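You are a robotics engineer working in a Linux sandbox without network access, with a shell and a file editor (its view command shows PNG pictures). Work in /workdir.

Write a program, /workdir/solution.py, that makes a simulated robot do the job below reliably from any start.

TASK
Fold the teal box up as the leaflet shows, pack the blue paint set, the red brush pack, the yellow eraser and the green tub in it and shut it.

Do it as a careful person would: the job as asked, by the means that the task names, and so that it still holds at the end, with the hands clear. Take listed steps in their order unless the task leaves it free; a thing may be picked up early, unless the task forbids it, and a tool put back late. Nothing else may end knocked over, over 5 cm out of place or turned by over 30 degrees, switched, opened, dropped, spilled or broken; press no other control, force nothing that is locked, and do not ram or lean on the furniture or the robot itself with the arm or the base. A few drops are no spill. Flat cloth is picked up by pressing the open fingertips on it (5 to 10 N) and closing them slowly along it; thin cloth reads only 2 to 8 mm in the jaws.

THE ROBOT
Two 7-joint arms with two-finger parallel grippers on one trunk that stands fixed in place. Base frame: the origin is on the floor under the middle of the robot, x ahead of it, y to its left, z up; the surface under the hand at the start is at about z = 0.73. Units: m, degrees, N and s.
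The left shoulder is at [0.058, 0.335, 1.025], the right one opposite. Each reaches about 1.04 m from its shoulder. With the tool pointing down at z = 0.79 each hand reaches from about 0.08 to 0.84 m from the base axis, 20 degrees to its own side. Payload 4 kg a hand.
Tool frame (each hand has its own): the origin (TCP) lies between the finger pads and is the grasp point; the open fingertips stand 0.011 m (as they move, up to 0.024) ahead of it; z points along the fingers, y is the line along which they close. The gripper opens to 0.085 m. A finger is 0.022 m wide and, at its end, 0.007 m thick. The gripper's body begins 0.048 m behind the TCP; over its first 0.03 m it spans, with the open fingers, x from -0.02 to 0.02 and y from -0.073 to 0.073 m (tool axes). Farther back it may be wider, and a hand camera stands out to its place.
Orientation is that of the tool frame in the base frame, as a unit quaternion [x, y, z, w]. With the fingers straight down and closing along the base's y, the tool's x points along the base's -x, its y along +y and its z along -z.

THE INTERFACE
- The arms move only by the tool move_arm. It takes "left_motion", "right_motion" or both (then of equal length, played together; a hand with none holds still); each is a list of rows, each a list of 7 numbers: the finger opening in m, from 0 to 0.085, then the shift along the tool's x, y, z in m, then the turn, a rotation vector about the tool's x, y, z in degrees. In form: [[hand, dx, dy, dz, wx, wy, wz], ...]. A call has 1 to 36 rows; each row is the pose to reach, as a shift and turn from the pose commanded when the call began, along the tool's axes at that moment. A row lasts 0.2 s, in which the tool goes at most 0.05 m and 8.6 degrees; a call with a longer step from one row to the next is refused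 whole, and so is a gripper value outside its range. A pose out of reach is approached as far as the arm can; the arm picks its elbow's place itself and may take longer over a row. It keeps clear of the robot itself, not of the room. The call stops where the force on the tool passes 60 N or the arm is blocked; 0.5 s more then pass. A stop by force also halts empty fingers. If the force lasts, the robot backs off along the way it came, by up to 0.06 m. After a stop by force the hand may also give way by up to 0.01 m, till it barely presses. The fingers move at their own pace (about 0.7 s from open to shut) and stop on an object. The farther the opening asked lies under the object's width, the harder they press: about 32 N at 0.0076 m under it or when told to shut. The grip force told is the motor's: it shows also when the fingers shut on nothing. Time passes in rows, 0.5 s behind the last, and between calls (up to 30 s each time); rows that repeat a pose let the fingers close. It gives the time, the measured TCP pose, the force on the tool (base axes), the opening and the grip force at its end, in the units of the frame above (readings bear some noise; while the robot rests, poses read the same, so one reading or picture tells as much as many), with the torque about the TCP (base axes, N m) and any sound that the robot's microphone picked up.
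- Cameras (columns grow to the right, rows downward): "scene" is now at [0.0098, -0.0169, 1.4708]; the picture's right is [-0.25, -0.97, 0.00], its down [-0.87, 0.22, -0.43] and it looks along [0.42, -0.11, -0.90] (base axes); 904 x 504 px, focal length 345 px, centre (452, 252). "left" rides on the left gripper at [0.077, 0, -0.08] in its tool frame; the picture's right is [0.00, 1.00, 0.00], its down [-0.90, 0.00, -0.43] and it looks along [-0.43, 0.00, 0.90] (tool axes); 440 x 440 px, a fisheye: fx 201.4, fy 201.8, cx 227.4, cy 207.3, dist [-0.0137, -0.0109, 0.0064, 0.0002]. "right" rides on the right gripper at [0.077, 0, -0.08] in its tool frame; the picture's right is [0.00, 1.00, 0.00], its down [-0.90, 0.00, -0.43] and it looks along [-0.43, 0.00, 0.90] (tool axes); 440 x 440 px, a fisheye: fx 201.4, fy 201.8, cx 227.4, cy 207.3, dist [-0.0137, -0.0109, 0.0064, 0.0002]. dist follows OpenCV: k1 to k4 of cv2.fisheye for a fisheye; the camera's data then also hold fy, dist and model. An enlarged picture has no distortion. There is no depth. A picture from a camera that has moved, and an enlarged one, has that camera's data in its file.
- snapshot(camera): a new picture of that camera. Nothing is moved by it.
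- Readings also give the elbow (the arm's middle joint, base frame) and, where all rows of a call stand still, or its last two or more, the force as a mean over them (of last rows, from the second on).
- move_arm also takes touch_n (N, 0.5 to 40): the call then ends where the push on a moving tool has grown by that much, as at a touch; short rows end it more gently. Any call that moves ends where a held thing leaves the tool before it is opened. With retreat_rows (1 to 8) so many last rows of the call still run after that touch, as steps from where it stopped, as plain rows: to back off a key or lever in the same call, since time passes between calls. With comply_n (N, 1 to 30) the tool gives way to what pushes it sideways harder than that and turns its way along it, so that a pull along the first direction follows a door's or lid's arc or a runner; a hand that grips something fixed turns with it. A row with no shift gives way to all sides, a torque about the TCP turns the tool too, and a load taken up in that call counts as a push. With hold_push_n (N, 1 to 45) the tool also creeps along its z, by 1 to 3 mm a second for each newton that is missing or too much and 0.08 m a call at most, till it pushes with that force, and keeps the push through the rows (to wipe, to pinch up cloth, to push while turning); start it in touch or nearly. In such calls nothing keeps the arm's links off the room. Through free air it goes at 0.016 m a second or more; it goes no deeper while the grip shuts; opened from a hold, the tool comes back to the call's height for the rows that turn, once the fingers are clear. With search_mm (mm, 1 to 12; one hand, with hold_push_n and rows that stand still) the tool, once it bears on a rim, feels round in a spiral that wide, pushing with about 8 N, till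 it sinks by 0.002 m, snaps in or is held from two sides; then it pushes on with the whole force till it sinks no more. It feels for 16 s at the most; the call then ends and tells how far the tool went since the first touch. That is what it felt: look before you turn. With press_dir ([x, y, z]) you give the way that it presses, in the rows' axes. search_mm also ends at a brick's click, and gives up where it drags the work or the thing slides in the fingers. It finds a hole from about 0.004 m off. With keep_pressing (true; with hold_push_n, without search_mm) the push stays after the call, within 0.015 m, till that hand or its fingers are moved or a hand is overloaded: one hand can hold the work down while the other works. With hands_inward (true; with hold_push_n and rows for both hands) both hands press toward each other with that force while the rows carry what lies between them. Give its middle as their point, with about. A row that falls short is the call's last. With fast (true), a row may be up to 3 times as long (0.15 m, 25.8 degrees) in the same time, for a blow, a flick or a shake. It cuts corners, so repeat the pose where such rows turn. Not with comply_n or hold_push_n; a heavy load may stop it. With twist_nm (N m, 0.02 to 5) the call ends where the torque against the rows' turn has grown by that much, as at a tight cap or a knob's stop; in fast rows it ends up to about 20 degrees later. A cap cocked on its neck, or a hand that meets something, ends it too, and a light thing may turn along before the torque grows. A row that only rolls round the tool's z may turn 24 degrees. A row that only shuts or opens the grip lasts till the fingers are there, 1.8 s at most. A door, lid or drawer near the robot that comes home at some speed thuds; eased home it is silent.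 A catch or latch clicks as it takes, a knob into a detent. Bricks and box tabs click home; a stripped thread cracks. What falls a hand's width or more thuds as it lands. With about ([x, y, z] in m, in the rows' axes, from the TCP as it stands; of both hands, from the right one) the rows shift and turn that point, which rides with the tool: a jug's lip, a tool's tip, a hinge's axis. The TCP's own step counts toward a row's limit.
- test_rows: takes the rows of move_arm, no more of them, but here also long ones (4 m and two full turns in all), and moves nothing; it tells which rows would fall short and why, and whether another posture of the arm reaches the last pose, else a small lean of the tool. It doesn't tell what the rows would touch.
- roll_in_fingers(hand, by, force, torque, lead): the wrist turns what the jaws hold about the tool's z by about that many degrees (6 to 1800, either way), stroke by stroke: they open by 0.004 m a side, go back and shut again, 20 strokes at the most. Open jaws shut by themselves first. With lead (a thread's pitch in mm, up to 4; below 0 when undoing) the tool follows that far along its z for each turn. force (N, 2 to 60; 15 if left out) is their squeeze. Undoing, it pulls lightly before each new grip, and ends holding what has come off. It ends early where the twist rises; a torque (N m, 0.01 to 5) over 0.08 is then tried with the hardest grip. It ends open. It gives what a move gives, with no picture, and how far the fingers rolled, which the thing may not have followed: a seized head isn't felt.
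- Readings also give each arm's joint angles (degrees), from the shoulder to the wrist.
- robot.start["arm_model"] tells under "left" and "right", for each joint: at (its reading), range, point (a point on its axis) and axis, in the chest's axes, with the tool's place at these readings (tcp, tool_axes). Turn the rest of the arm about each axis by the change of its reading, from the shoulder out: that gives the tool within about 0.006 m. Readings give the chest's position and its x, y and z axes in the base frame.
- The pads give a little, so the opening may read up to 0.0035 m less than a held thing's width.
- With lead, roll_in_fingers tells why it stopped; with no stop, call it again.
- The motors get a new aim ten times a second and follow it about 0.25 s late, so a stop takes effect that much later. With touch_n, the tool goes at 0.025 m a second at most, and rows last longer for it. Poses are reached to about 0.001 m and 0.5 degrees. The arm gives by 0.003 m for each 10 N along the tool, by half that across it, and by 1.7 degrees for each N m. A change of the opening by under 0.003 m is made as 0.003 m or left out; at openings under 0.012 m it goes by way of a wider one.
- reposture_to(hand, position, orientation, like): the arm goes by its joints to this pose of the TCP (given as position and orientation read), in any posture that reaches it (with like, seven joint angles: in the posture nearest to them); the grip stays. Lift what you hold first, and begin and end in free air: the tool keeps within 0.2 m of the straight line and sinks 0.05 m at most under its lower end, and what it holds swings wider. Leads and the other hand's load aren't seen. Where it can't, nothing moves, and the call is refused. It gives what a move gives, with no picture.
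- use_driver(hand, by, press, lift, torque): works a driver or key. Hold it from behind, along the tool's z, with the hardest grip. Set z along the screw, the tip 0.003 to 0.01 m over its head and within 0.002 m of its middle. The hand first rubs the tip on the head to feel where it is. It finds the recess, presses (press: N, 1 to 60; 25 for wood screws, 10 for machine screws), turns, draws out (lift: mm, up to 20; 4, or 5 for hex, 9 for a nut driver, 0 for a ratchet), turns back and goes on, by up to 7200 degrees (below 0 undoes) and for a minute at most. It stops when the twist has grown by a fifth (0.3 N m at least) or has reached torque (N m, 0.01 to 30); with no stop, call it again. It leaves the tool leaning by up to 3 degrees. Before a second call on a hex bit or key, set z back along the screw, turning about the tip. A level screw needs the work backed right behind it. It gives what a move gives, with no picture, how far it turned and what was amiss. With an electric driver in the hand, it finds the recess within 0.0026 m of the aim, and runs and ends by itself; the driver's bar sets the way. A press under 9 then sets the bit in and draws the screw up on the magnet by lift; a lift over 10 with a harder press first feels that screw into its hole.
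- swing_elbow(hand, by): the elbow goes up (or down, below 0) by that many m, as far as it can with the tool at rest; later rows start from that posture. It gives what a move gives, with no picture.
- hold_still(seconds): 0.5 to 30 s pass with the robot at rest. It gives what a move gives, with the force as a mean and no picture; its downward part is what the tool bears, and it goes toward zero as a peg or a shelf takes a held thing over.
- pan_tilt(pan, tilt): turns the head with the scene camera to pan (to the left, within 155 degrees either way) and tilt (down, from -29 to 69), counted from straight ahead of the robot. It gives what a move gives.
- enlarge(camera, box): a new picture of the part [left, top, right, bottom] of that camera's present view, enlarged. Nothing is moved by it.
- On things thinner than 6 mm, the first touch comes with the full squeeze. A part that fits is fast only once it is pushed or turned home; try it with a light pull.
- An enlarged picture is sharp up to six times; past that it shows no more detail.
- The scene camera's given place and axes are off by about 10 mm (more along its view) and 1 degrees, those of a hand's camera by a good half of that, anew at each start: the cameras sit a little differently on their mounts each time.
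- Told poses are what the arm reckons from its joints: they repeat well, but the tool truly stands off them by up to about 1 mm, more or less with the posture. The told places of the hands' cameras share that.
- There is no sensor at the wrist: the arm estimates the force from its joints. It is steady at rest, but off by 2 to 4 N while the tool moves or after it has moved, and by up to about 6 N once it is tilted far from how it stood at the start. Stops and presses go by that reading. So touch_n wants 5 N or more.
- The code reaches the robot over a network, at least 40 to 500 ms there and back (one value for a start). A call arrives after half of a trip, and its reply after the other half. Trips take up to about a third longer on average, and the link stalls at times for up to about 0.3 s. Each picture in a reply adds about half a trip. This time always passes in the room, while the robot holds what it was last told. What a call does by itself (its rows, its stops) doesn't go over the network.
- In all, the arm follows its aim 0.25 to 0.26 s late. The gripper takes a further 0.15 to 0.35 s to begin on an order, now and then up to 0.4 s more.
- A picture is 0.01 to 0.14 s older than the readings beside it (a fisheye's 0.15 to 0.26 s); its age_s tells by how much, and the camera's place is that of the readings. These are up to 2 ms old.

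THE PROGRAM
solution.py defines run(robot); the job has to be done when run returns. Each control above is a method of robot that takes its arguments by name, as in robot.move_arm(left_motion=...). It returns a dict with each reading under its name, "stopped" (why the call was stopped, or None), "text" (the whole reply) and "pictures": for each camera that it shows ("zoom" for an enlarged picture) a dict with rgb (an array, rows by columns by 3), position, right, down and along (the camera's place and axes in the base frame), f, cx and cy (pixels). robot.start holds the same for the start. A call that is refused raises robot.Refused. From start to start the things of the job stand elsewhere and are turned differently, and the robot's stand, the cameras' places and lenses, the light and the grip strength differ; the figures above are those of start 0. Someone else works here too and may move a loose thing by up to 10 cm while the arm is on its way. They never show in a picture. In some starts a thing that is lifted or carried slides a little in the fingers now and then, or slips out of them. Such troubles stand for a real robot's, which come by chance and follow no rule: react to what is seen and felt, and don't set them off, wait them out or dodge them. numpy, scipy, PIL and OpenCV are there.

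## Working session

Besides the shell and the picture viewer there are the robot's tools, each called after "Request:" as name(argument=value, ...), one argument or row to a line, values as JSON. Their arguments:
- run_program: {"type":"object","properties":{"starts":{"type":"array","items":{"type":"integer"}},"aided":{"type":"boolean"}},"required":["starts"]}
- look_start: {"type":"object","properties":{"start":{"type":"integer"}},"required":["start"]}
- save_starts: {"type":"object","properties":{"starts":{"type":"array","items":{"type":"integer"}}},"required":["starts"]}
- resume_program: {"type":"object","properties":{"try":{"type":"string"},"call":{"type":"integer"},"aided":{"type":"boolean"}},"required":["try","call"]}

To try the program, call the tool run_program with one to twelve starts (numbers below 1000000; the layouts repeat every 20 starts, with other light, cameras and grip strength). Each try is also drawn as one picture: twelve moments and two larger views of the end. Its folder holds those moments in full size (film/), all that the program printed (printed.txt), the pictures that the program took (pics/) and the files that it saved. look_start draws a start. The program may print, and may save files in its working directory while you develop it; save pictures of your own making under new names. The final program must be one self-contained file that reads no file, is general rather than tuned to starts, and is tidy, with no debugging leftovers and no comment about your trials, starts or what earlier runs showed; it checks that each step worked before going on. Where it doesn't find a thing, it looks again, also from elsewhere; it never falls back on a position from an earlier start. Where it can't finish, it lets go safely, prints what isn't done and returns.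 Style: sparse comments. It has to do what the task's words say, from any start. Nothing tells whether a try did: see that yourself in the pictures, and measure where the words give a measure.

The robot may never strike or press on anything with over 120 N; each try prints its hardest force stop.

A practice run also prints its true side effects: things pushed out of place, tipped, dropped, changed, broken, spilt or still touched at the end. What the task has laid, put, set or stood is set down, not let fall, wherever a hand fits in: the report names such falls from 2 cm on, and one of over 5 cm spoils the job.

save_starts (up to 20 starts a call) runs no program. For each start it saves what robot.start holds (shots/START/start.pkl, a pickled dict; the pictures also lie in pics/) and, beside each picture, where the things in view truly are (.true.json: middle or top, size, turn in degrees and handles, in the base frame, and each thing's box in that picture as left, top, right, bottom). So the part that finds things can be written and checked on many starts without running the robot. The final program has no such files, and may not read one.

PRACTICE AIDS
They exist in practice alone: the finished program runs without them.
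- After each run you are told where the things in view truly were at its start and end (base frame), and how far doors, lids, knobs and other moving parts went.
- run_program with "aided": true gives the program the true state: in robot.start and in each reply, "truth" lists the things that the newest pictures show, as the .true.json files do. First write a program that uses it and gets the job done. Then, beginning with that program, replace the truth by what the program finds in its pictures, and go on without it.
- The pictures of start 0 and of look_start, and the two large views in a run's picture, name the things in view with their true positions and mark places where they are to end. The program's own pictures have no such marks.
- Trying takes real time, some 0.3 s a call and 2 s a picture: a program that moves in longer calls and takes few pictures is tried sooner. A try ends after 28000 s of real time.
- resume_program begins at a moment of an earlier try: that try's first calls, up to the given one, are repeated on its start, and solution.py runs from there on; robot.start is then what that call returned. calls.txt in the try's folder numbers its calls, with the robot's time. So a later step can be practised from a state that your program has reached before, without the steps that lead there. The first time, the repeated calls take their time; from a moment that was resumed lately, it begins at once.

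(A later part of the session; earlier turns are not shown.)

```bash
cd /workdir && cat dev/lib.py && cat dev/dbg.py
```

```text
import re
import numpy as np, cv2
from scipy.spatial.transform import Rotation as Rot

HANDS = ('left', 'right')
EX, EY, EZ = np.eye(3)


def unit(v):
    v = np.asarray(v, float)
    return v / np.linalg.norm(v)


def turn(axis, deg):
    return Rot.from_rotvec(unit(axis) * np.radians(deg)).as_matrix()


def tip_ahead(opening):
    s = (opening / 2 - 0.0055) / 0.0575
    return 0.011 + 0.0575 * (np.sqrt(1 - s * s) - 0.766)


def stance(cam, lean=0.0, toward=0.0):
    """Fingers down, camera at heading cam; the hand leans by lean toward heading toward."""
    x = turn(EZ, cam) @ EX
    R = np.column_stack([x, np.cross(-EZ, x), -EZ])
    return turn(turn(EZ, toward) @ EY, lean) @ R


class Pose:
    def __init__(self, p, R, w):
        self.p, self.R, self.w = np.array(p, float), R, w

    def moved(self, d=(0, 0, 0), w=None):
        return Pose(self.p + d, self.R, self.w if w is None else w)


def blend(a, b, t):
    r = Rot.from_matrix(a.R.T @ b.R).as_rotvec()
    return Pose(a.p + (b.p - a.p) * t, a.R @ Rot.from_rotvec(r * t).as_matrix(), b.w)


class Rig:
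    def __init__(self, robot):
        self.robot = robot
        self.last = robot.start
        self.cmd = {h: self.measured(h) for h in HANDS}
        for h in HANDS:
            w = self.cmd[h].w
            self.cmd[h].w = 0.085 if w > 0.083 else 0.0 if w < 0.003 else w

    def measured(self, h):
        r = self.last
        return Pose(r[h + '_position'], Rot.from_quat(r[h + '_orientation']).as_matrix(), r[h + '_grip_width'])

    def force(self, h):
        return np.array(self.last[h + '_wrist_force'])

    def resync(self, h, pressing=False):
        m = self.measured(h)
        if pressing:
            m.p = m.p - m.R @ (m.R.T @ self.force(h) * [1.5e-4, 1.5e-4, 3e-4])
        self.cmd[h] = Pose(m.p, m.R, self.cmd[h].w)

    def free(self, *hands):
        for h in hands or HANDS:
            self.resync(h)

    def go(self, left=None, right=None, step=0.03, deg=8.0, through=20, **kw):
        paths = {h: (p if isinstance(p, list) else [p]) for h, p in zip(HANDS, (left, right)) if p is not None}
        n = max(map(len, paths.values()))
        rows = {h: [] for h in paths}
        at = {h: self.cmd[h] for h in paths}
        for i in range(n):
            to = {h: p[min(i, len(p) - 1)] for h, p in paths.items()}
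            k = 1
            for h in paths:
                ang = np.degrees(Rot.from_matrix(at[h].R.T @ to[h].R).magnitude())
                k = max(k, int(np.ceil(np.linalg.norm(to[h].p - at[h].p) / step - 1e-6)), int(np.ceil(ang / deg - 1e-6)))
            for h in paths:
                rows[h] += [blend(at[h], to[h], (j + 1) / k) for j in range(k)]
            at = to
        total = len(next(iter(rows.values())))
        i = 0
        while i < total:
            args = {}
            for h in paths:
                c = self.cmd[h]
                args[h + '_motion'] = [[float(np.clip(q.w, 0, 0.085)), *map(float, c.R.T @ (q.p - c.p)),
                                        *map(float, Rot.from_matrix(c.R.T @ q.R).as_rotvec(degrees=True))]
                                       for q in rows[h][i:i + 36]]
            self.last = self.robot.move_arm(**args, **kw)
            why = self.last['stopped']
            if why and through and 'left the tool' in why:
                n = int(re.search(r'row (\d+)', why).group(1))
                for h in paths:
                    self.resync(h)
                    self.cmd[h].w = rows[h][min(i + n, total) - 1].w
                return self.go(**{h: rows[h][min(i + n, total) - 1:] for h in paths}, step=step, deg=deg, through=through - 1, **kw)
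            for h in paths:
                self.cmd[h] = rows[h][i:i + 36][-1]
            if why or 'hold_push_n' in kw:
                for h in paths:
                    self.resync(h, 'hold_push_n' in kw)
                if why:
                    return False
            i += 36
        return True

    def roll(self, **by):
        """Rolls the tools about their z by so many degrees."""
        n = int(np.ceil(max(map(abs, by.values())) / 20))
        self.last = self.robot.move_arm(**{h + '_motion': [[self.cmd[h].w, 0, 0, 0, 0, 0, a * (i + 1) / n] for i in range(n)]
                                           for h, a in by.items()})
        for h, a in by.items():
            c = self.cmd[h]
            self.cmd[h] = Pose(c.p, c.R @ turn(EZ, a), c.w)

    def jump(self, h, pose, like=None):
        kw = {} if like is None else {'like': [float(v) for v in like]}
        self.last = self.robot.reposture_to(hand=h, position=pose.p.tolist(), orientation=Rot.from_matrix(pose.R).as_quat().tolist(), **kw)
        self.resync(h)


class Frame:
    def __init__(self, o, yaw):
        self.o, self.yaw, self.R = np.array(o, float), yaw, turn(EZ, yaw)

    def world(self, mm):
        return self.o + self.R @ np.asarray(mm, float) / 1000

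    def local(self, p):
        return (np.asarray(p) - self.o) @ self.R * 1000

    def tip(self, mm, R, w=0.0, at=(0, 0, 0)):
        """Pose with the point at (tool axes, mm, from the middle of the fingertips) at mm."""
        Rw = self.R @ R
        return Pose(self.world(mm) - Rw @ (np.array(at) / 1000 + EZ * tip_ahead(w)), Rw, w)


SHORT = {'right side': 'Sn', 'left side': 'Sf', 'right front ear': 'EFn', 'left front ear': 'EFf', 'right back ear': 'EBn', 'left back ear': 'EBf',
         'front wall': 'F', 'wall top': 'T', 'inner wall': 'I', 'back wall': 'B', 'lid': 'L', 'lid flap': 'P', 'right lid wing': 'Wn', 'left lid wing': 'Wf'}


def note(*a):
    with open('log.txt', 'a') as f: print(*a, file=f)


def true_frame(r, old=None):
    for t in r.get('truth') or []:
        if t['name'] == 'teal box':
            return Frame([t['centre'][0], t['centre'][1], 0.73], t['yaw'] + 180)
    return old


def log(g, B, tag='', hands=HANDS):
    r = g.last
    s = '%-10s t%.0f' % (tag, r['clock'])
    for h in hands:
        m = g.measured(h)
        tip = B.local(m.p + m.R[:, 2] * tip_ahead(m.w))
        s += ' | %s %s e%s F%s w%.1f' % (h[0].upper(), np.round(tip, 1).tolist(), np.round(B.local(m.p) - B.local(g.cmd[h].p), 1).tolist(), np.round(g.force(h) @ B.R, 1).tolist(), m.w * 1000)
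    s = s.replace(', ', ',')
    for t in r.get('truth') or []:
        if t['name'] == 'teal box':
            s += ' | box %s y%.0f t%.0f' % (np.round(B.local(t['centre'])).astype(int).tolist(), (t['yaw'] - B.yaw) % 360 - 180, t['tilt'])
    A = {SHORT[t['name'][9:]]: t['now'] for t in r.get('truth') or [] if 'now' in t}
    s += ' ' + ' '.join(('%s%.1f' if abs(A[k]) < 10 else '%s%.0f') % (k, A[k]) for k in SHORT.values() if k in A and abs(A[k]) > 0.25)
    if r['stopped']: s += ' STOP ' + str(r['stopped'])[8:60]
    extra = [l for l in r['text'].split('\n') if l.split(':')[0] not in r and not l.startswith('stopped') and 'times; it has' not in l]
    if r.get('sound'): extra.append(str(r['sound']))
    note(s, *extra)


def zoom(g, B, c=(0, 0, 20), half=0.22):
    cam = g.robot.start['pictures'].get('scene') or g.robot.snapshot(camera='scene')['pictures']['scene']
    d = B.world(c) - cam['position']; z = d @ cam['along']
    u, v = d @ cam['right'] / z * cam['f'] + cam['cx'], d @ cam['down'] / z * cam['f'] + cam['cy']
    k = half / z * cam['f']
    return g.robot.enlarge(camera='scene', box=[int(max(0, u - k)), int(max(0, v - k * .56)), int(min(904, u + k)), int(min(504, v + k * .56))])
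```

```bash
cd /workdir && cat dev/p1.py && cat dev/e9.py && cat dev/e8.py && cat dev/mk.sh last.sh sheet.py && ls runs dev
```

```text
def facing(R, d):
    return np.sign(R[:, 1] @ d)


def ang(g, name):
    return ([t['now'] for t in g.last['truth'] if t['name'] == 'teal box ' + name] or [None])[0]


def sind(a): return np.sin(np.radians(a))
def cosd(a): return np.cos(np.radians(a))


LIKE = [0, 40, 0, 90, 0, 60, -100]
CAM = {'left': 90, 'right': -90}
OTHER = {'left': 'right', 'right': 'left'}
SX = {'left': -1, 'right': 1}
SY = {'left': 1, 'right': -1}


def bear(g, h, pose, force):
    """Presses down at pose (which just touches); returns the depth in mm that gives about that force."""
    g.go(**{h: pose.moved(EZ * 0.007)}); g.free(h)
    f0 = g.force(h)[2]
    g.go(**{h: pose.moved(EZ * -0.008)}, step=0.005)
    give = (g.measured(h).p[2] - g.cmd[h].p[2]) * 1000
    depth = 8 + np.clip((force / max(g.force(h)[2] - f0, 4) - 1) * max(give, 4), -3, 16)
    g.go(**{h: pose.moved(EZ * -depth / 1000)}, step=0.005)
    return depth


def hold(g, B, h, x, y, w=0.05, lean=20, force=18):
    R = stance(CAM[h], lean, CAM[h])
    g.go(**{h: B.tip([x, y, 80], R, w)})
    bear(g, h, B.tip([x, y, 2.6 + 11 * sind(lean)], R, w), force)


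def away(g, B, h, y=150):
    c = g.cmd[h]
    g.go(**{h: [c.moved((0, 0, 0.84 - min(c.p[2], 0.84))), B.tip([0, SY[h] * y, 100], stance(CAM[h]), c.w)]}); g.free(h)


def pad(B, hinge, out, cam, w=0.03):
    R0 = stance(cam); sg = facing(R0, out)
    def Q(d, z, lean=-12): return B.tip(hinge + out * d + EZ * z, turn(np.cross(out, EZ), lean) @ R0, w, [0, sg * w * 500, 0])
    return Q


def pad_at(g, B, h, hinge, out):
    m = g.measured(h)
    p = B.local(m.p + m.R @ [0, facing(m.R, B.R @ out) * m.w / 2, tip_ahead(m.w)]) - hinge
    return p @ out, p[2]


def pads(B, X, Y, z, dz=None):
    return {h: pad(B, EY * Y, s * EX, CAM[h])(X, z + (dz[h] if dz else 0)) for h, s in SX.items()}


def both(g, poses, **kw):
    return g.go(**{h: [p[h] for p in poses] for h in HANDS}, **kw)


def give(g, B):
    e = {h: B.local(g.measured(h).p) - B.local(g.cmd[h].p) for h in HANDS}
    return (e['right'][0] - e['left'][0]) / 2, {h: -e[h][2] for h in HANDS}


def take(g, B, X, Y):
    both(g, [pads(B, X + 9, Y, 25)]); g.free(); both(g, [pads(B, X + 8, Y, -0.5)], step=0.01)
    both(g, [pads(B, X - 5, Y, -0.5), pads(B, X - 6, Y, 9)], step=0.004); log(g, B, 'taken')


def carry(g, B, T, X, Y):
    take(g, B, X, Y)
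    dy = (T.yaw - B.yaw + 180) % 360 - 180
    n = int(max(abs(dy) / 3, np.linalg.norm(T.o - B.o) / 0.01)) + 2
    both(g, [pads(Frame(B.o + (T.o - B.o) * t, B.yaw + dy * t), X - 6, Y, 9) for t in np.linspace(0, 1, n)]); log(g, T, 'carried')
    both(g, [pads(T, X - 5, Y, 2), pads(T, X + 9, Y, 2), pads(T, X + 9, Y, 25)], step=0.006); log(g, T, 'set', ())


def buckle(g, B, X0, L, Y, top=33):
    take(g, B, X0 + L, Y)
    z = L * sind(top)
    for X in (X0 + L - 10, X0 + L - 16, X0 + L * cosd(top) - 15):
        e, dz = give(g, B)
        both(g, [pads(B, X, Y, z, dz=dz)], step=0.004); log(g, B, 'sq')
    g.last = g.robot.hold_still(seconds=4); log(g, B, 'held', ())
    both(g, [pads(B, X0 + L + 9, Y, z), pads(B, X0 + L + 9, Y, 15)], step=0.01); g.free(); log(g, B, 'rest', ())


def fold(g, B, h, hinge, out, cam, L, top, r, wait=10, a0=12):
    Q = pad(B, hinge, out, cam)
    g.go(**{h: Q(L + 9, 30)}); g.go(**{h: [Q(L + 8, 1), Q(L * cosd(a0) - 5, 1)]}, step=0.007)
    g.go(**{h: [Q(L * cosd(a) - 7, 1 + (L - 5) * (sind(a) - sind(a0))) for a in np.linspace(a0, 60, 5)[1:]]}, step=0.005); log(g, B, 'a60', (h,))
    P = lambda a: Q(r * cosd(a), 1.3 + r * sind(a), -15)
    aim = top + 6
    g.go(**{h: [P(a) for a in np.linspace(80, aim, 6)]}, step=0.008)
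    for k in range(3):
        d, z = pad_at(g, B, h, hinge, out); a = np.degrees(np.arctan2(z - 1.3, d)) - 2
        log(g, B, 'top%.0f/%.0f' % (a, aim), (h,))
        if a > top - 1.5: break
        aim = min(aim + (top - a) * 2.2, top + 30)
        g.go(**{h: P(aim)}, step=0.005)
    g.last = g.robot.hold_still(seconds=wait); log(g, B, 'held', ())
    g.go(**{h: [P(a) for a in np.linspace(aim, 80, 4)[1:]] + [Q(20, 80)]}, step=0.015); log(g, B, 'rest', ())


def sides(g):
    buckle(g, true_frame(g.last), 81.5, 51.2, 0)
    B = true_frame(g.last)
    both(g, [pads(B, 142, 0, 80)])
    for h, s in SX.items():
        B = true_frame(g.last)
        g.go(**{h: pad(B, EY * SY[h] * 35, s * EX, CAM[h])(142, 80)})
        hold(g, B, OTHER[h], -s * 18, -SY[h] * 55)
        fold(g, B, h, np.array([s * 81.5, SY[h] * 35, 0]), s * EX, CAM[h], 51.2, 141, 40)
        away(g, B, h); away(g, B, OTHER[h])


def ear(g, B, h, sx, sy, top=150, wait=6, z=14, r=36, lean=0):
    R = stance(CAM[h], lean, 0); c = np.array([sx * 81.5, sy * 83.3, z])
    def Q(a, t=0, up=0):
        u = np.array([-sx * sind(a), sy * cosd(a), 0]); n = np.array([sx * cosd(a), sy * sind(a), 0])
        half = 1.3 + abs(n @ R[:, 0]) * 11 + abs(n @ R[:, 1]) * 10
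        return B.tip(c + u * r + n * (half + t) + EZ * up, R, 0)
    g.go(**{h: [Q(-15, 16, 70), Q(-15, 16)]})
    g.go(**{h: [Q(a) for a in np.linspace(-10, top, 11)]}, step=0.015)
    g.last = g.robot.hold_still(seconds=wait); log(g, B, 'ear', ())
    g.go(**{h: [Q(a) for a in np.linspace(top, 65, 5)] + [Q(65, 0, 70)]}, step=0.02); log(g, B, 'rest', ())


def ears(g):
    for h in ('right', 'left'):
        B = true_frame(g.last); sy = SY[h]
        g.go(**{h: g.cmd[h].moved(w=0)})
        hold(g, B, OTHER[h], 0, -sy * (35 if h == 'right' else 52), force=12 if h == 'right' else 25, lean=20 if h == 'right' else 25)
        ear(g, B, h, -1, sy); ear(g, B, h, 1, sy)
        away(g, B, h)
        if h == 'right': away(g, B, 'left')


def strip(a, b, c, r=50.2):
    p = np.array([86.6, 1.3]); t = 0
    for L, d in ((51.2, a), (6.7, b), (r, c)):
        t += d; p = p + L * np.array([cosd(t), sind(t)])
    return p


def crack(g, B, h, hinge, out, cam, L, top=45, bite=14):
    Q = pad(B, hinge, out, cam)
    g.go(**{h: Q(L + 9, 25)}); g.free(h)
    g.go(**{h: [Q(L + 8, -0.5), Q(L - 7, -0.5)]}, step=0.006); log(g, B, 'bite', (h,))
    for a in np.linspace(0, top, 5)[1:]:
        g.go(**{h: Q((L - bite) * cosd(a), (L - bite) * sind(a) + 2)}, step=0.003); log(g, B, 'a%d' % a, (h,))
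    g.last = g.robot.hold_still(seconds=3); log(g, B, 'held', ())
    g.go(**{h: [Q(L + 9, 35), Q(L + 9, 25)]}, step=0.015); g.free(h); log(g, B, 'rest', ())


def blunt(B, p, t, lean, x=0):
    """Closed fingers touching, at p (y, z), the outer face of a panel that points at t degrees."""
    n = np.array([sind(t), -cosd(t)]); u = np.array([-sind(lean), cosd(lean)]); v = np.array([cosd(lean), sind(lean)])
    off = max(-(s * a * v + b * u) @ n for a, b in ((5, 0), (12.5, 7)) for s in (-1, 1))
    q = p + n * (1.3 + off)
    return B.tip([x, q[0], q[1]], stance(0, -lean, 90), 0)


def front_up(g):
    h = 'left'; B = true_frame(g.last); L_ = (h,)
    crack(g, B, h, EY * 141, EY, 0, 53.7, top=62)
    B = true_frame(g.last)
    Q = pad(B, np.zeros(3), EY, 0)
    g.go(left=[Q(202, 2), Q(188, 2)], step=0.007)
    g.go(left=[Q(*(strip(1.7 * u, 8 + u, 8 + u) - [6 * max(0, 1 - u / 20), 12])) for u in (4, 8, 12, 16, 20)], step=0.007); log(g, B, 'arc', L_)
    def on(F, S, r=39): return strip(F, S / 2, S / 2, r) + 1.3 * np.array([sind(F + S), -cosd(F + S)])
    for F, S in ((55, 45), (75, 40), (90, 45), (90, 70), (90, 92)):
        g.go(left=Q(*on(F, S), -15), step=0.007); log(g, B, 'F%d S%d' % (F, S), L_)
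    g.go(left=[pad(B, np.zeros(3), EY, 0, w)(*on(90, 92), -15) for w in (.024, .018, .012, .006, 0, 0, 0)]); log(g, B, 'shut', L_)
    zoom(g, B, (0, 70, 20), half=0.14)
    for S, lean in ((105, -10), (120, -3), (135, 4), (150, 10), (162, 15), (172, 20), (182, 20), (192, 20), (202, 20)):
        g.go(left=blunt(B, strip(90, S / 2, S / 2, 40), 90 + min(S, 180), lean) if S < 185 else g.cmd['left'].moved(B.R @ [0, 0.005, 0]), step=0.005, deg=3); log(g, B, 'S%d' % S, L_)
        if S in (135, 182): zoom(g, B, (0, 70, 20), half=0.14)
    g.last = g.robot.hold_still(seconds=5); log(g, B, 'held', L_)
    g.go(left=[blunt(B, strip(90, S / 2, S / 2, 40), 90 + S, lean) for S, lean in ((160, 15), (130, 4), (100, 0))] + [B.tip([0, 20, 120], stance(0), 0)], step=0.01); log(g, B, 'off', L_)
    g.go(left=B.tip([0, 200, 120], stance(0), 0))
    zoom(g, B, (0, 70, 20), half=0.14)


def run(robot):
    g = Rig(robot); g.last = robot.hold_still(seconds=0.5); g.free('left'); B = true_frame(g.last); L_ = ('left',)
    for S, lean, r in ((120, 0, 28), (135, 8, 27), (150, 15, 26), (165, 20, 25), (180, 22, 25)):
        g.go(left=blunt(B, strip(90, S / 2, S / 2, r), 90 + S, lean), step=0.005, deg=3); log(g, B, 'S%d' % S, L_)
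    for d in ([0, 5, -3], [0, 4, -4], [0, 2, -4], [0, 0, -4], [0, 0, -4]):
        g.go(left=g.cmd['left'].moved(B.R @ d / 1000), step=0.003); log(g, B, 'push', L_)
    zoom(g, B, (0, 70, 20), half=0.14)
    g.last = g.robot.hold_still(seconds=3); log(g, B, 'held', L_)
    g.go(left=[blunt(B, strip(90, S / 2, S / 2, 40), 90 + S, lean) for S, lean in ((160, 15), (130, 4), (100, 0))] + [B.tip([0, 20, 120], stance(0), 0)], step=0.01); log(g, B, 'off', L_)
    g.go(left=B.tip([0, 200, 120], stance(0), 0))
    zoom(g, B, (0, 70, 20), half=0.14)


def run(robot):
    g = Rig(robot); B = true_frame(robot.start); Y = 0
    g.go(left=g.cmd['left'].moved((-0.1, 0.1, 0), w=0.03), right=g.cmd['right'].moved((0, -0.1, 0), w=0.03))
    for h in ('right', 'left'): g.jump(h, pads(B, 143, Y, 120, -6)[h], LIKE)
    carry(g, B, Frame([0.45, -0.17, 0.73], 0), 132.7, Y)
    buckle(g, true_frame(g.last), 81.5, 51.2, Y)
    fold(g, true_frame(g.last), 81.5, 51.2, Y, 145, 40)
    g.last = robot.hold_still(seconds=10); log(g, B, 'rest', ())
#!/bin/bash
cd /workdir/dev; cat lib.py dbg.py "$@" > ../solution.py; python3 -m py_compile ../solution.py
#!/bin/bash
d=$(ls -d /workdir/runs/*/ | tail -${2:-1} | head -1); echo $d; cut -c1-${1:-260} $d/log.txt
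import cv2,glob,sys,numpy as np
# usage: sheet.py pattern [cols] [scale] [run index from the end] [slice]
pat=sys.argv[1]; cols=int(sys.argv[2]) if len(sys.argv)>2 else 2; sc=float(sys.argv[3]) if len(sys.argv)>3 else 0.7
k=sys.argv[4] if len(sys.argv)>4 else '1'
d=sorted(glob.glob('/workdir/runs/*/'),key=lambda s:int(s.split('/')[-2].split('_')[0]))[-int(k)] if k.isdigit() and len(k)<3 else glob.glob('/workdir/runs/'+k+'*/')[0]
f=sorted(glob.glob(d+pat))
if len(sys.argv)>5: f=eval('f['+sys.argv[5]+']') if ':' in sys.argv[5] else [f[int(i)] for i in sys.argv[5].split(',')]
ims=[]
for p in f:
    im=cv2.imread(p); im=cv2.resize(im,None,fx=sc,fy=sc,interpolation=cv2.INTER_AREA)
    cv2.putText(im,p.split('/')[-1][:-4],(4,14),0,.5,(0,0,255),1); ims.append(im)
H=max(i.shape[0] for i in ims); W=max(i.shape[1] for i in ims)
o=np.zeros((H*((len(ims)+cols-1)//cols),W*cols,3),np.uint8)
for i,im in enumerate(ims): o[i//cols*H:i//cols*H+im.shape[0],i%cols*W:i%cols*W+im.shape[1]]=im
cv2.imwrite('/workdir/tmp/a.png',o); print(d,len(ims),o.shape)
dev:
arm.py
dbg.py
e1.py
e2.py
e3.py
e4.py
e5.py
e6.py
e7.py
e8.py
e9.py
fake.py
handgrid.py
lay.py
lib.py
mk.sh
p1.py

runs:
002_start19
003_start19
004_start19
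005_start19
006_start19
007_start19
008_start19
009_start19
010_start19
011_start19
012_start19
013_start19
014_start19
015_start19
016_start19
017_start19
018_start19
019_start19
020_start19
021_start19
022_start19
023_start19
024_start19
025_start1
025_start19
026_start1
027_start1
028_start1
029_start1
030_start1
031_start1
032_start1
033_start1
034_start1
035_start1
036_start1
```

```bash
cd /workdir && cat runs/035_start1/log.txt | cut -c1-230; echo; cat runs/036_start1/log.txt | cut -c1-230; ls runs/036_start1/pics runs/035_start1/pics
```

```text
hold       t233 | R [0.4,-49.8,6.8] e[0.5,0.6,12.2] F[-4.1,-0.7,28.9] w53.7 | box [0, 0, 1] y0 t0 Sn86 Sf88 EFn85 EFf85 EBn80 EBf79
bite       t236 | L [0.0,177.2,4.0] e[-0.1,4.0,1.3] F[1.0,7.5,2.0] w31.2 | box [0, 0, 1] y0 t0 Sn86 Sf88 EFn85 EFf85 EBn80 EBf79
a15        t238 | L [0.0,174.7,14.1] e[-0.0,9.6,-1.8] F[1.2,13.8,-1.0] w32.8 | box [0, 0, 1] y0 t0 Sn86 Sf88 EFn85 EFf85 EBn80 EBf79 F0.5 T5.1 I5.2
a31        t239 | L [0.3,171.1,23.9] e[0.2,10.2,-1.8] F[0.9,14.2,0.5] w32.8 | box [0, -1, 1] y0 t0 Sn86 Sf88 EFn85 EFf85 EBn80 EBf79 T11 I12
a46        t241 | L [0.4,164.1,34.8] e[0.4,9.8,0.7] F[-0.9,15.4,5.6] w33.2 | box [0, -1, 1] y0 t0 Sn86 Sf88 EFn85 EFf85 EBn80 EBf79 T15 I23
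a62        t243 | L [0.6,152.6,45.3] e[0.5,7.0,5.0] F[-0.2,13.1,11.1] w32.8 | box [0, -2, 1] y0 t0 Sn86 Sf88 EFn85 EFf85 EBn80 EBf79 T8.6 I48
held       t246 | box [0, -2, 1] y0 t0 Sn86 Sf88 EFn85 EFf85 EBn80 EBf79 T6.6 I50
rest       t249 | box [0, -2, 1] y0 t0 Sn86 Sf88 EFn85 EFf85 EBn80 EBf79 T0.5 I24
arc        t254 | L [0.5,117.4,78.1] e[0.5,-0.1,0.9] F[0.4,4.2,0.0] w30.4 | box [0, 0, 1] y0 t0 Sn86 Sf88 EFn85 EFf85 EBn80 EBf79 F33 T12 I49
F55 S45    t256 | L [0.4,97.4,92.2] e[0.4,-0.1,-0.2] F[-0.0,2.4,-1.5] w30.4 | box [0, 0, 1] y0 t0 Sn86 Sf87 EFn85 EFf85 EBn80 EBf79 F53 T9.0 I42
F75 S40    t257 | L [0.6,69.0,97.3] e[0.6,-0.6,0.1] F[1.5,4.0,-1.5] w29.9 | box [0, 0, 1] y0 t0 Sn85 Sf86 EFn87 EFf87 EBn80 EBf79 F72 T7.9 I39
F90 S45    t259 | L [0.5,42.5,91.1] e[0.5,-0.5,0.1] F[0.7,2.2,-0.4] w29.9 | box [0, 0, 1] y0 t0 Sn85 Sf86 EFn89 EFf89 EBn80 EBf79 F88 T8.6 I42
F90 S70    t260 | L [0.3,32.3,77.4] e[0.3,0.1,1.0] F[1.0,2.2,2.1] w29.9 | box [0, 0, 1] y0 t0 Sn85 Sf86 EFn91 EFf90 EBn80 EBf79 F90 T14 I56
F90 S92    t261 | L [0.2,28.7,62.0] e[0.2,0.3,1.1] F[0.2,3.6,1.8] w29.9 | box [0, 0, 1] y0 t0 Sn85 Sf86 EFn91 EFf90 EBn80 EBf79 F90 T14 I81
shut       t263 | L [-0.2,42.0,57.8] e[-0.0,-0.8,0.7] F[-2.3,0.7,1.5] w0.0 | box [0, 0, 1] y0 t0 Sn85 Sf86 EFn89 EFf90 EBn80 EBf79 F89 T11 I85
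S105       t265 | L [0.4,41.7,50.0] e[0.5,-0.1,0.5] F[-0.7,1.6,1.7] w0.0 | box [0, 0, 1] y0 t0 Sn85 Sf86 EFn90 EFf90 EBn80 EBf79 F90 T11 I94
S120       t266 | L [0.2,43.7,40.4] e[0.1,-0.5,1.1] F[-0.4,0.2,1.7] w0.0 | box [0, 0, 1] y0 t0 Sn85 Sf86 EFn90 EFf90 EBn80 EBf79 F90 T11 I107
S135       t268 | L [-0.3,47.8,31.5] e[-0.3,-1.1,1.4] F[0.6,0.3,2.1] w0.0 | box [0, 0, 1] y0 t0 Sn85 Sf86 EFn90 EFf90 EBn80 EBf79 F89 T10 I120
S150       t269 | L [-0.3,51.5,26.2] e[-0.2,-3.0,3.4] F[-0.1,-3.5,4.1] w0.0 | box [0, 0, 1] y0 t0 Sn85 Sf86 EFn90 EFf90 EBn80 EBf79 F90 T14 I124
S162       t270 | L [-0.5,54.9,22.1] e[-0.4,-5.1,4.2] F[1.1,-4.6,5.0] w0.0 | box [1, 0, 1] y0 t0 Sn86 Sf86 EFn90 EFf90 EBn80 EBf79 F90 T18 I127
S172       t271 | L [-0.5,58.6,18.9] e[-0.5,-6.5,4.4] F[3.7,-6.4,3.0] w0.0 | box [1, 0, 1] y0 t0 Sn86 Sf87 EFn90 EFf90 EBn80 EBf79 F90 T25 I127
S182       t272 | L [-0.5,62.0,16.3] e[-0.5,-8.3,4.1] F[2.4,-9.6,3.3] w0.0 | box [1, 1, 1] y0 t0 Sn87 Sf87 EFn90 EFf90 EBn80 EBf79 F90 T34 I126
S192       t274 | L [-0.6,67.7,13.3] e[-0.6,-7.6,1.1] F[3.9,-12.1,-1.1] w0.0 | box [1, 1, 1] y0 t0 Sn87 Sf87 EFn90 EFf90 EBn80 EBf79 F91 T46 I125
S202       t274 | L [-1.5,72.2,12.3] e[-1.5,-8.1,0.1] F[1.2,-12.7,-4.4] w0.0 | box [0, 3, 1] y1 t0 Sn88 Sf88 EFn90 EFf90 EBn80 EBf79 F91 T53 I124
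held       t280 | L [-1.5,74.2,11.4] e[-1.4,-6.2,-0.9] F[0.7,-10.1,-3.9] w0.0 | box [0, 4, 1] y1 t0 Sn88 Sf88 EFn90 EFf90 EBn80 EBf79 F91 T59 I121
off        t284 | L [-0.1,19.3,119.6] e[0.1,-0.8,-0.4] F[0.5,0.5,-2.4] w0.0 | box [0, 4, 1] y1 t0 Sn86 Sf88 EFn85 EFf86 EBn80 EBf79 F52 T32 I73

S120       t268 | L [-0.5,51.0,47.0] e[-0.6,-3.4,1.9] F[2.6,-1.2,1.8] w0.0 | box [0, 0, 1] y0 t0 Sn85 Sf86 EFn88 EFf89 EBn80 EBf79 F82 T10 I106 Wf0.3
S135       t269 | L [-0.8,52.2,44.2] e[-1.0,-5.7,5.2] F[1.8,-5.1,5.3] w0.0 | box [0, 0, 1] y0 t0 Sn86 Sf86 EFn89 EFf89 EBn80 EBf79 F83 T10 I109 Wf0.3
S150       t270 | L [-1.1,54.0,39.2] e[-1.3,-8.2,5.0] F[1.6,-7.7,5.6] w0.0 | box [0, 0, 1] y0 t0 Sn87 Sf87 EFn89 EFf89 EBn80 EBf79 F84 T9.6 I116 Wf0.3
S165       t271 | L [-1.9,59.6,31.8] e[-1.9,-6.3,0.8] F[2.0,-7.5,-0.7] w0.0 | box [1, 1, 1] y0 t0 Sn89 Sf89 EFn89 EFf89 EBn80 EBf79 F88 T9.5 I130 Wf0.3
S180       t272 | L [-1.9,63.8,28.1] e[-2.0,-5.6,0.7] F[1.1,-6.8,0.8] w0.0 | box [1, 1, 1] y0 t0 Sn90 Sf90 EFn90 EFf90 EBn80 EBf79 F90 T10 I139 Wf0.3
push       t273 | L [-2.1,65.0,27.6] e[-2.2,-9.2,3.3] F[2.0,-11.6,0.8] w0.0 | box [1, 1, 1] y0 t0 Sn90 Sf90 EFn90 EFf90 EBn80 EBf79 F90 T14 I138 Wf0.3
push       t274 | L [-2.0,66.0,27.1] e[-2.2,-12.1,6.8] F[1.5,-14.9,6.2] w0.0 | box [1, 2, 1] y0 t0 Sn90 Sf90 EFn90 EFf90 EBn80 EBf79 F90 T16 I138 Wf0.3
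push       t275 | L [-2.1,66.7,26.2] e[-2.2,-13.4,9.9] F[0.8,-15.1,10.2] w0.0 | box [1, 2, 1] y0 t0 Sn90 Sf90 EFn90 EFf90 EBn80 EBf79 F91 T21 I136
push       t276 | L [-1.8,68.2,23.9] e[-1.9,-12.0,11.6] F[0.2,-12.4,13.6] w0.0 | box [1, 2, 1] y0 t0 Sn90 Sf90 EFn90 EFf90 EBn80 EBf79 F91 T30 I133
push       t278 | L [-1.5,69.3,16.6] e[-1.7,-10.9,8.3] F[0.0,-12.2,9.3] w0.0 | box [1, 2, 1] y0 t0 Sn90 Sf90 EFn90 EFf90 EBn80 EBf79 F91 T41 I129
held       t282 | L [-1.6,73.5,12.2] e[-1.6,-6.9,3.8] F[1.0,-7.8,3.6] w0.0 | box [1, 3, 1] y0 t0 Sn91 Sf91 EFn90 EFf90 EBn80 EBf79 F91 T58 I122
off        t286 | L [0.4,19.9,118.2] e[0.4,0.0,-1.8] F[0.4,-0.6,-1.7] w0.0 | box [1, 3, 1] y0 t0 Sn86 Sf88 EFn85 EFf86 EBn80 EBf79 F52 T28 I79
runs/035_start1/pics:
137_scene.json
137_scene.png
138_zoom.json
138_zoom.png
142_scene.json
142_scene.png
143_zoom.json
143_zoom.png
148_scene.json
148_scene.png
149_zoom.json
149_zoom.png
155_scene.json
155_scene.png
156_zoom.json
156_zoom.png

runs/036_start1/pics:
154_scene.json
154_scene.png
155_zoom.json
155_zoom.png
159_scene.json
159_scene.png
160_zoom.json
160_zoom.png
```

```bash
cd /workdir && python3 sheet.py 'pics/*zoom.png' 2 0.8 035
```

```text
/workdir/runs/035_start1/ 4 (806, 1446, 3)
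```

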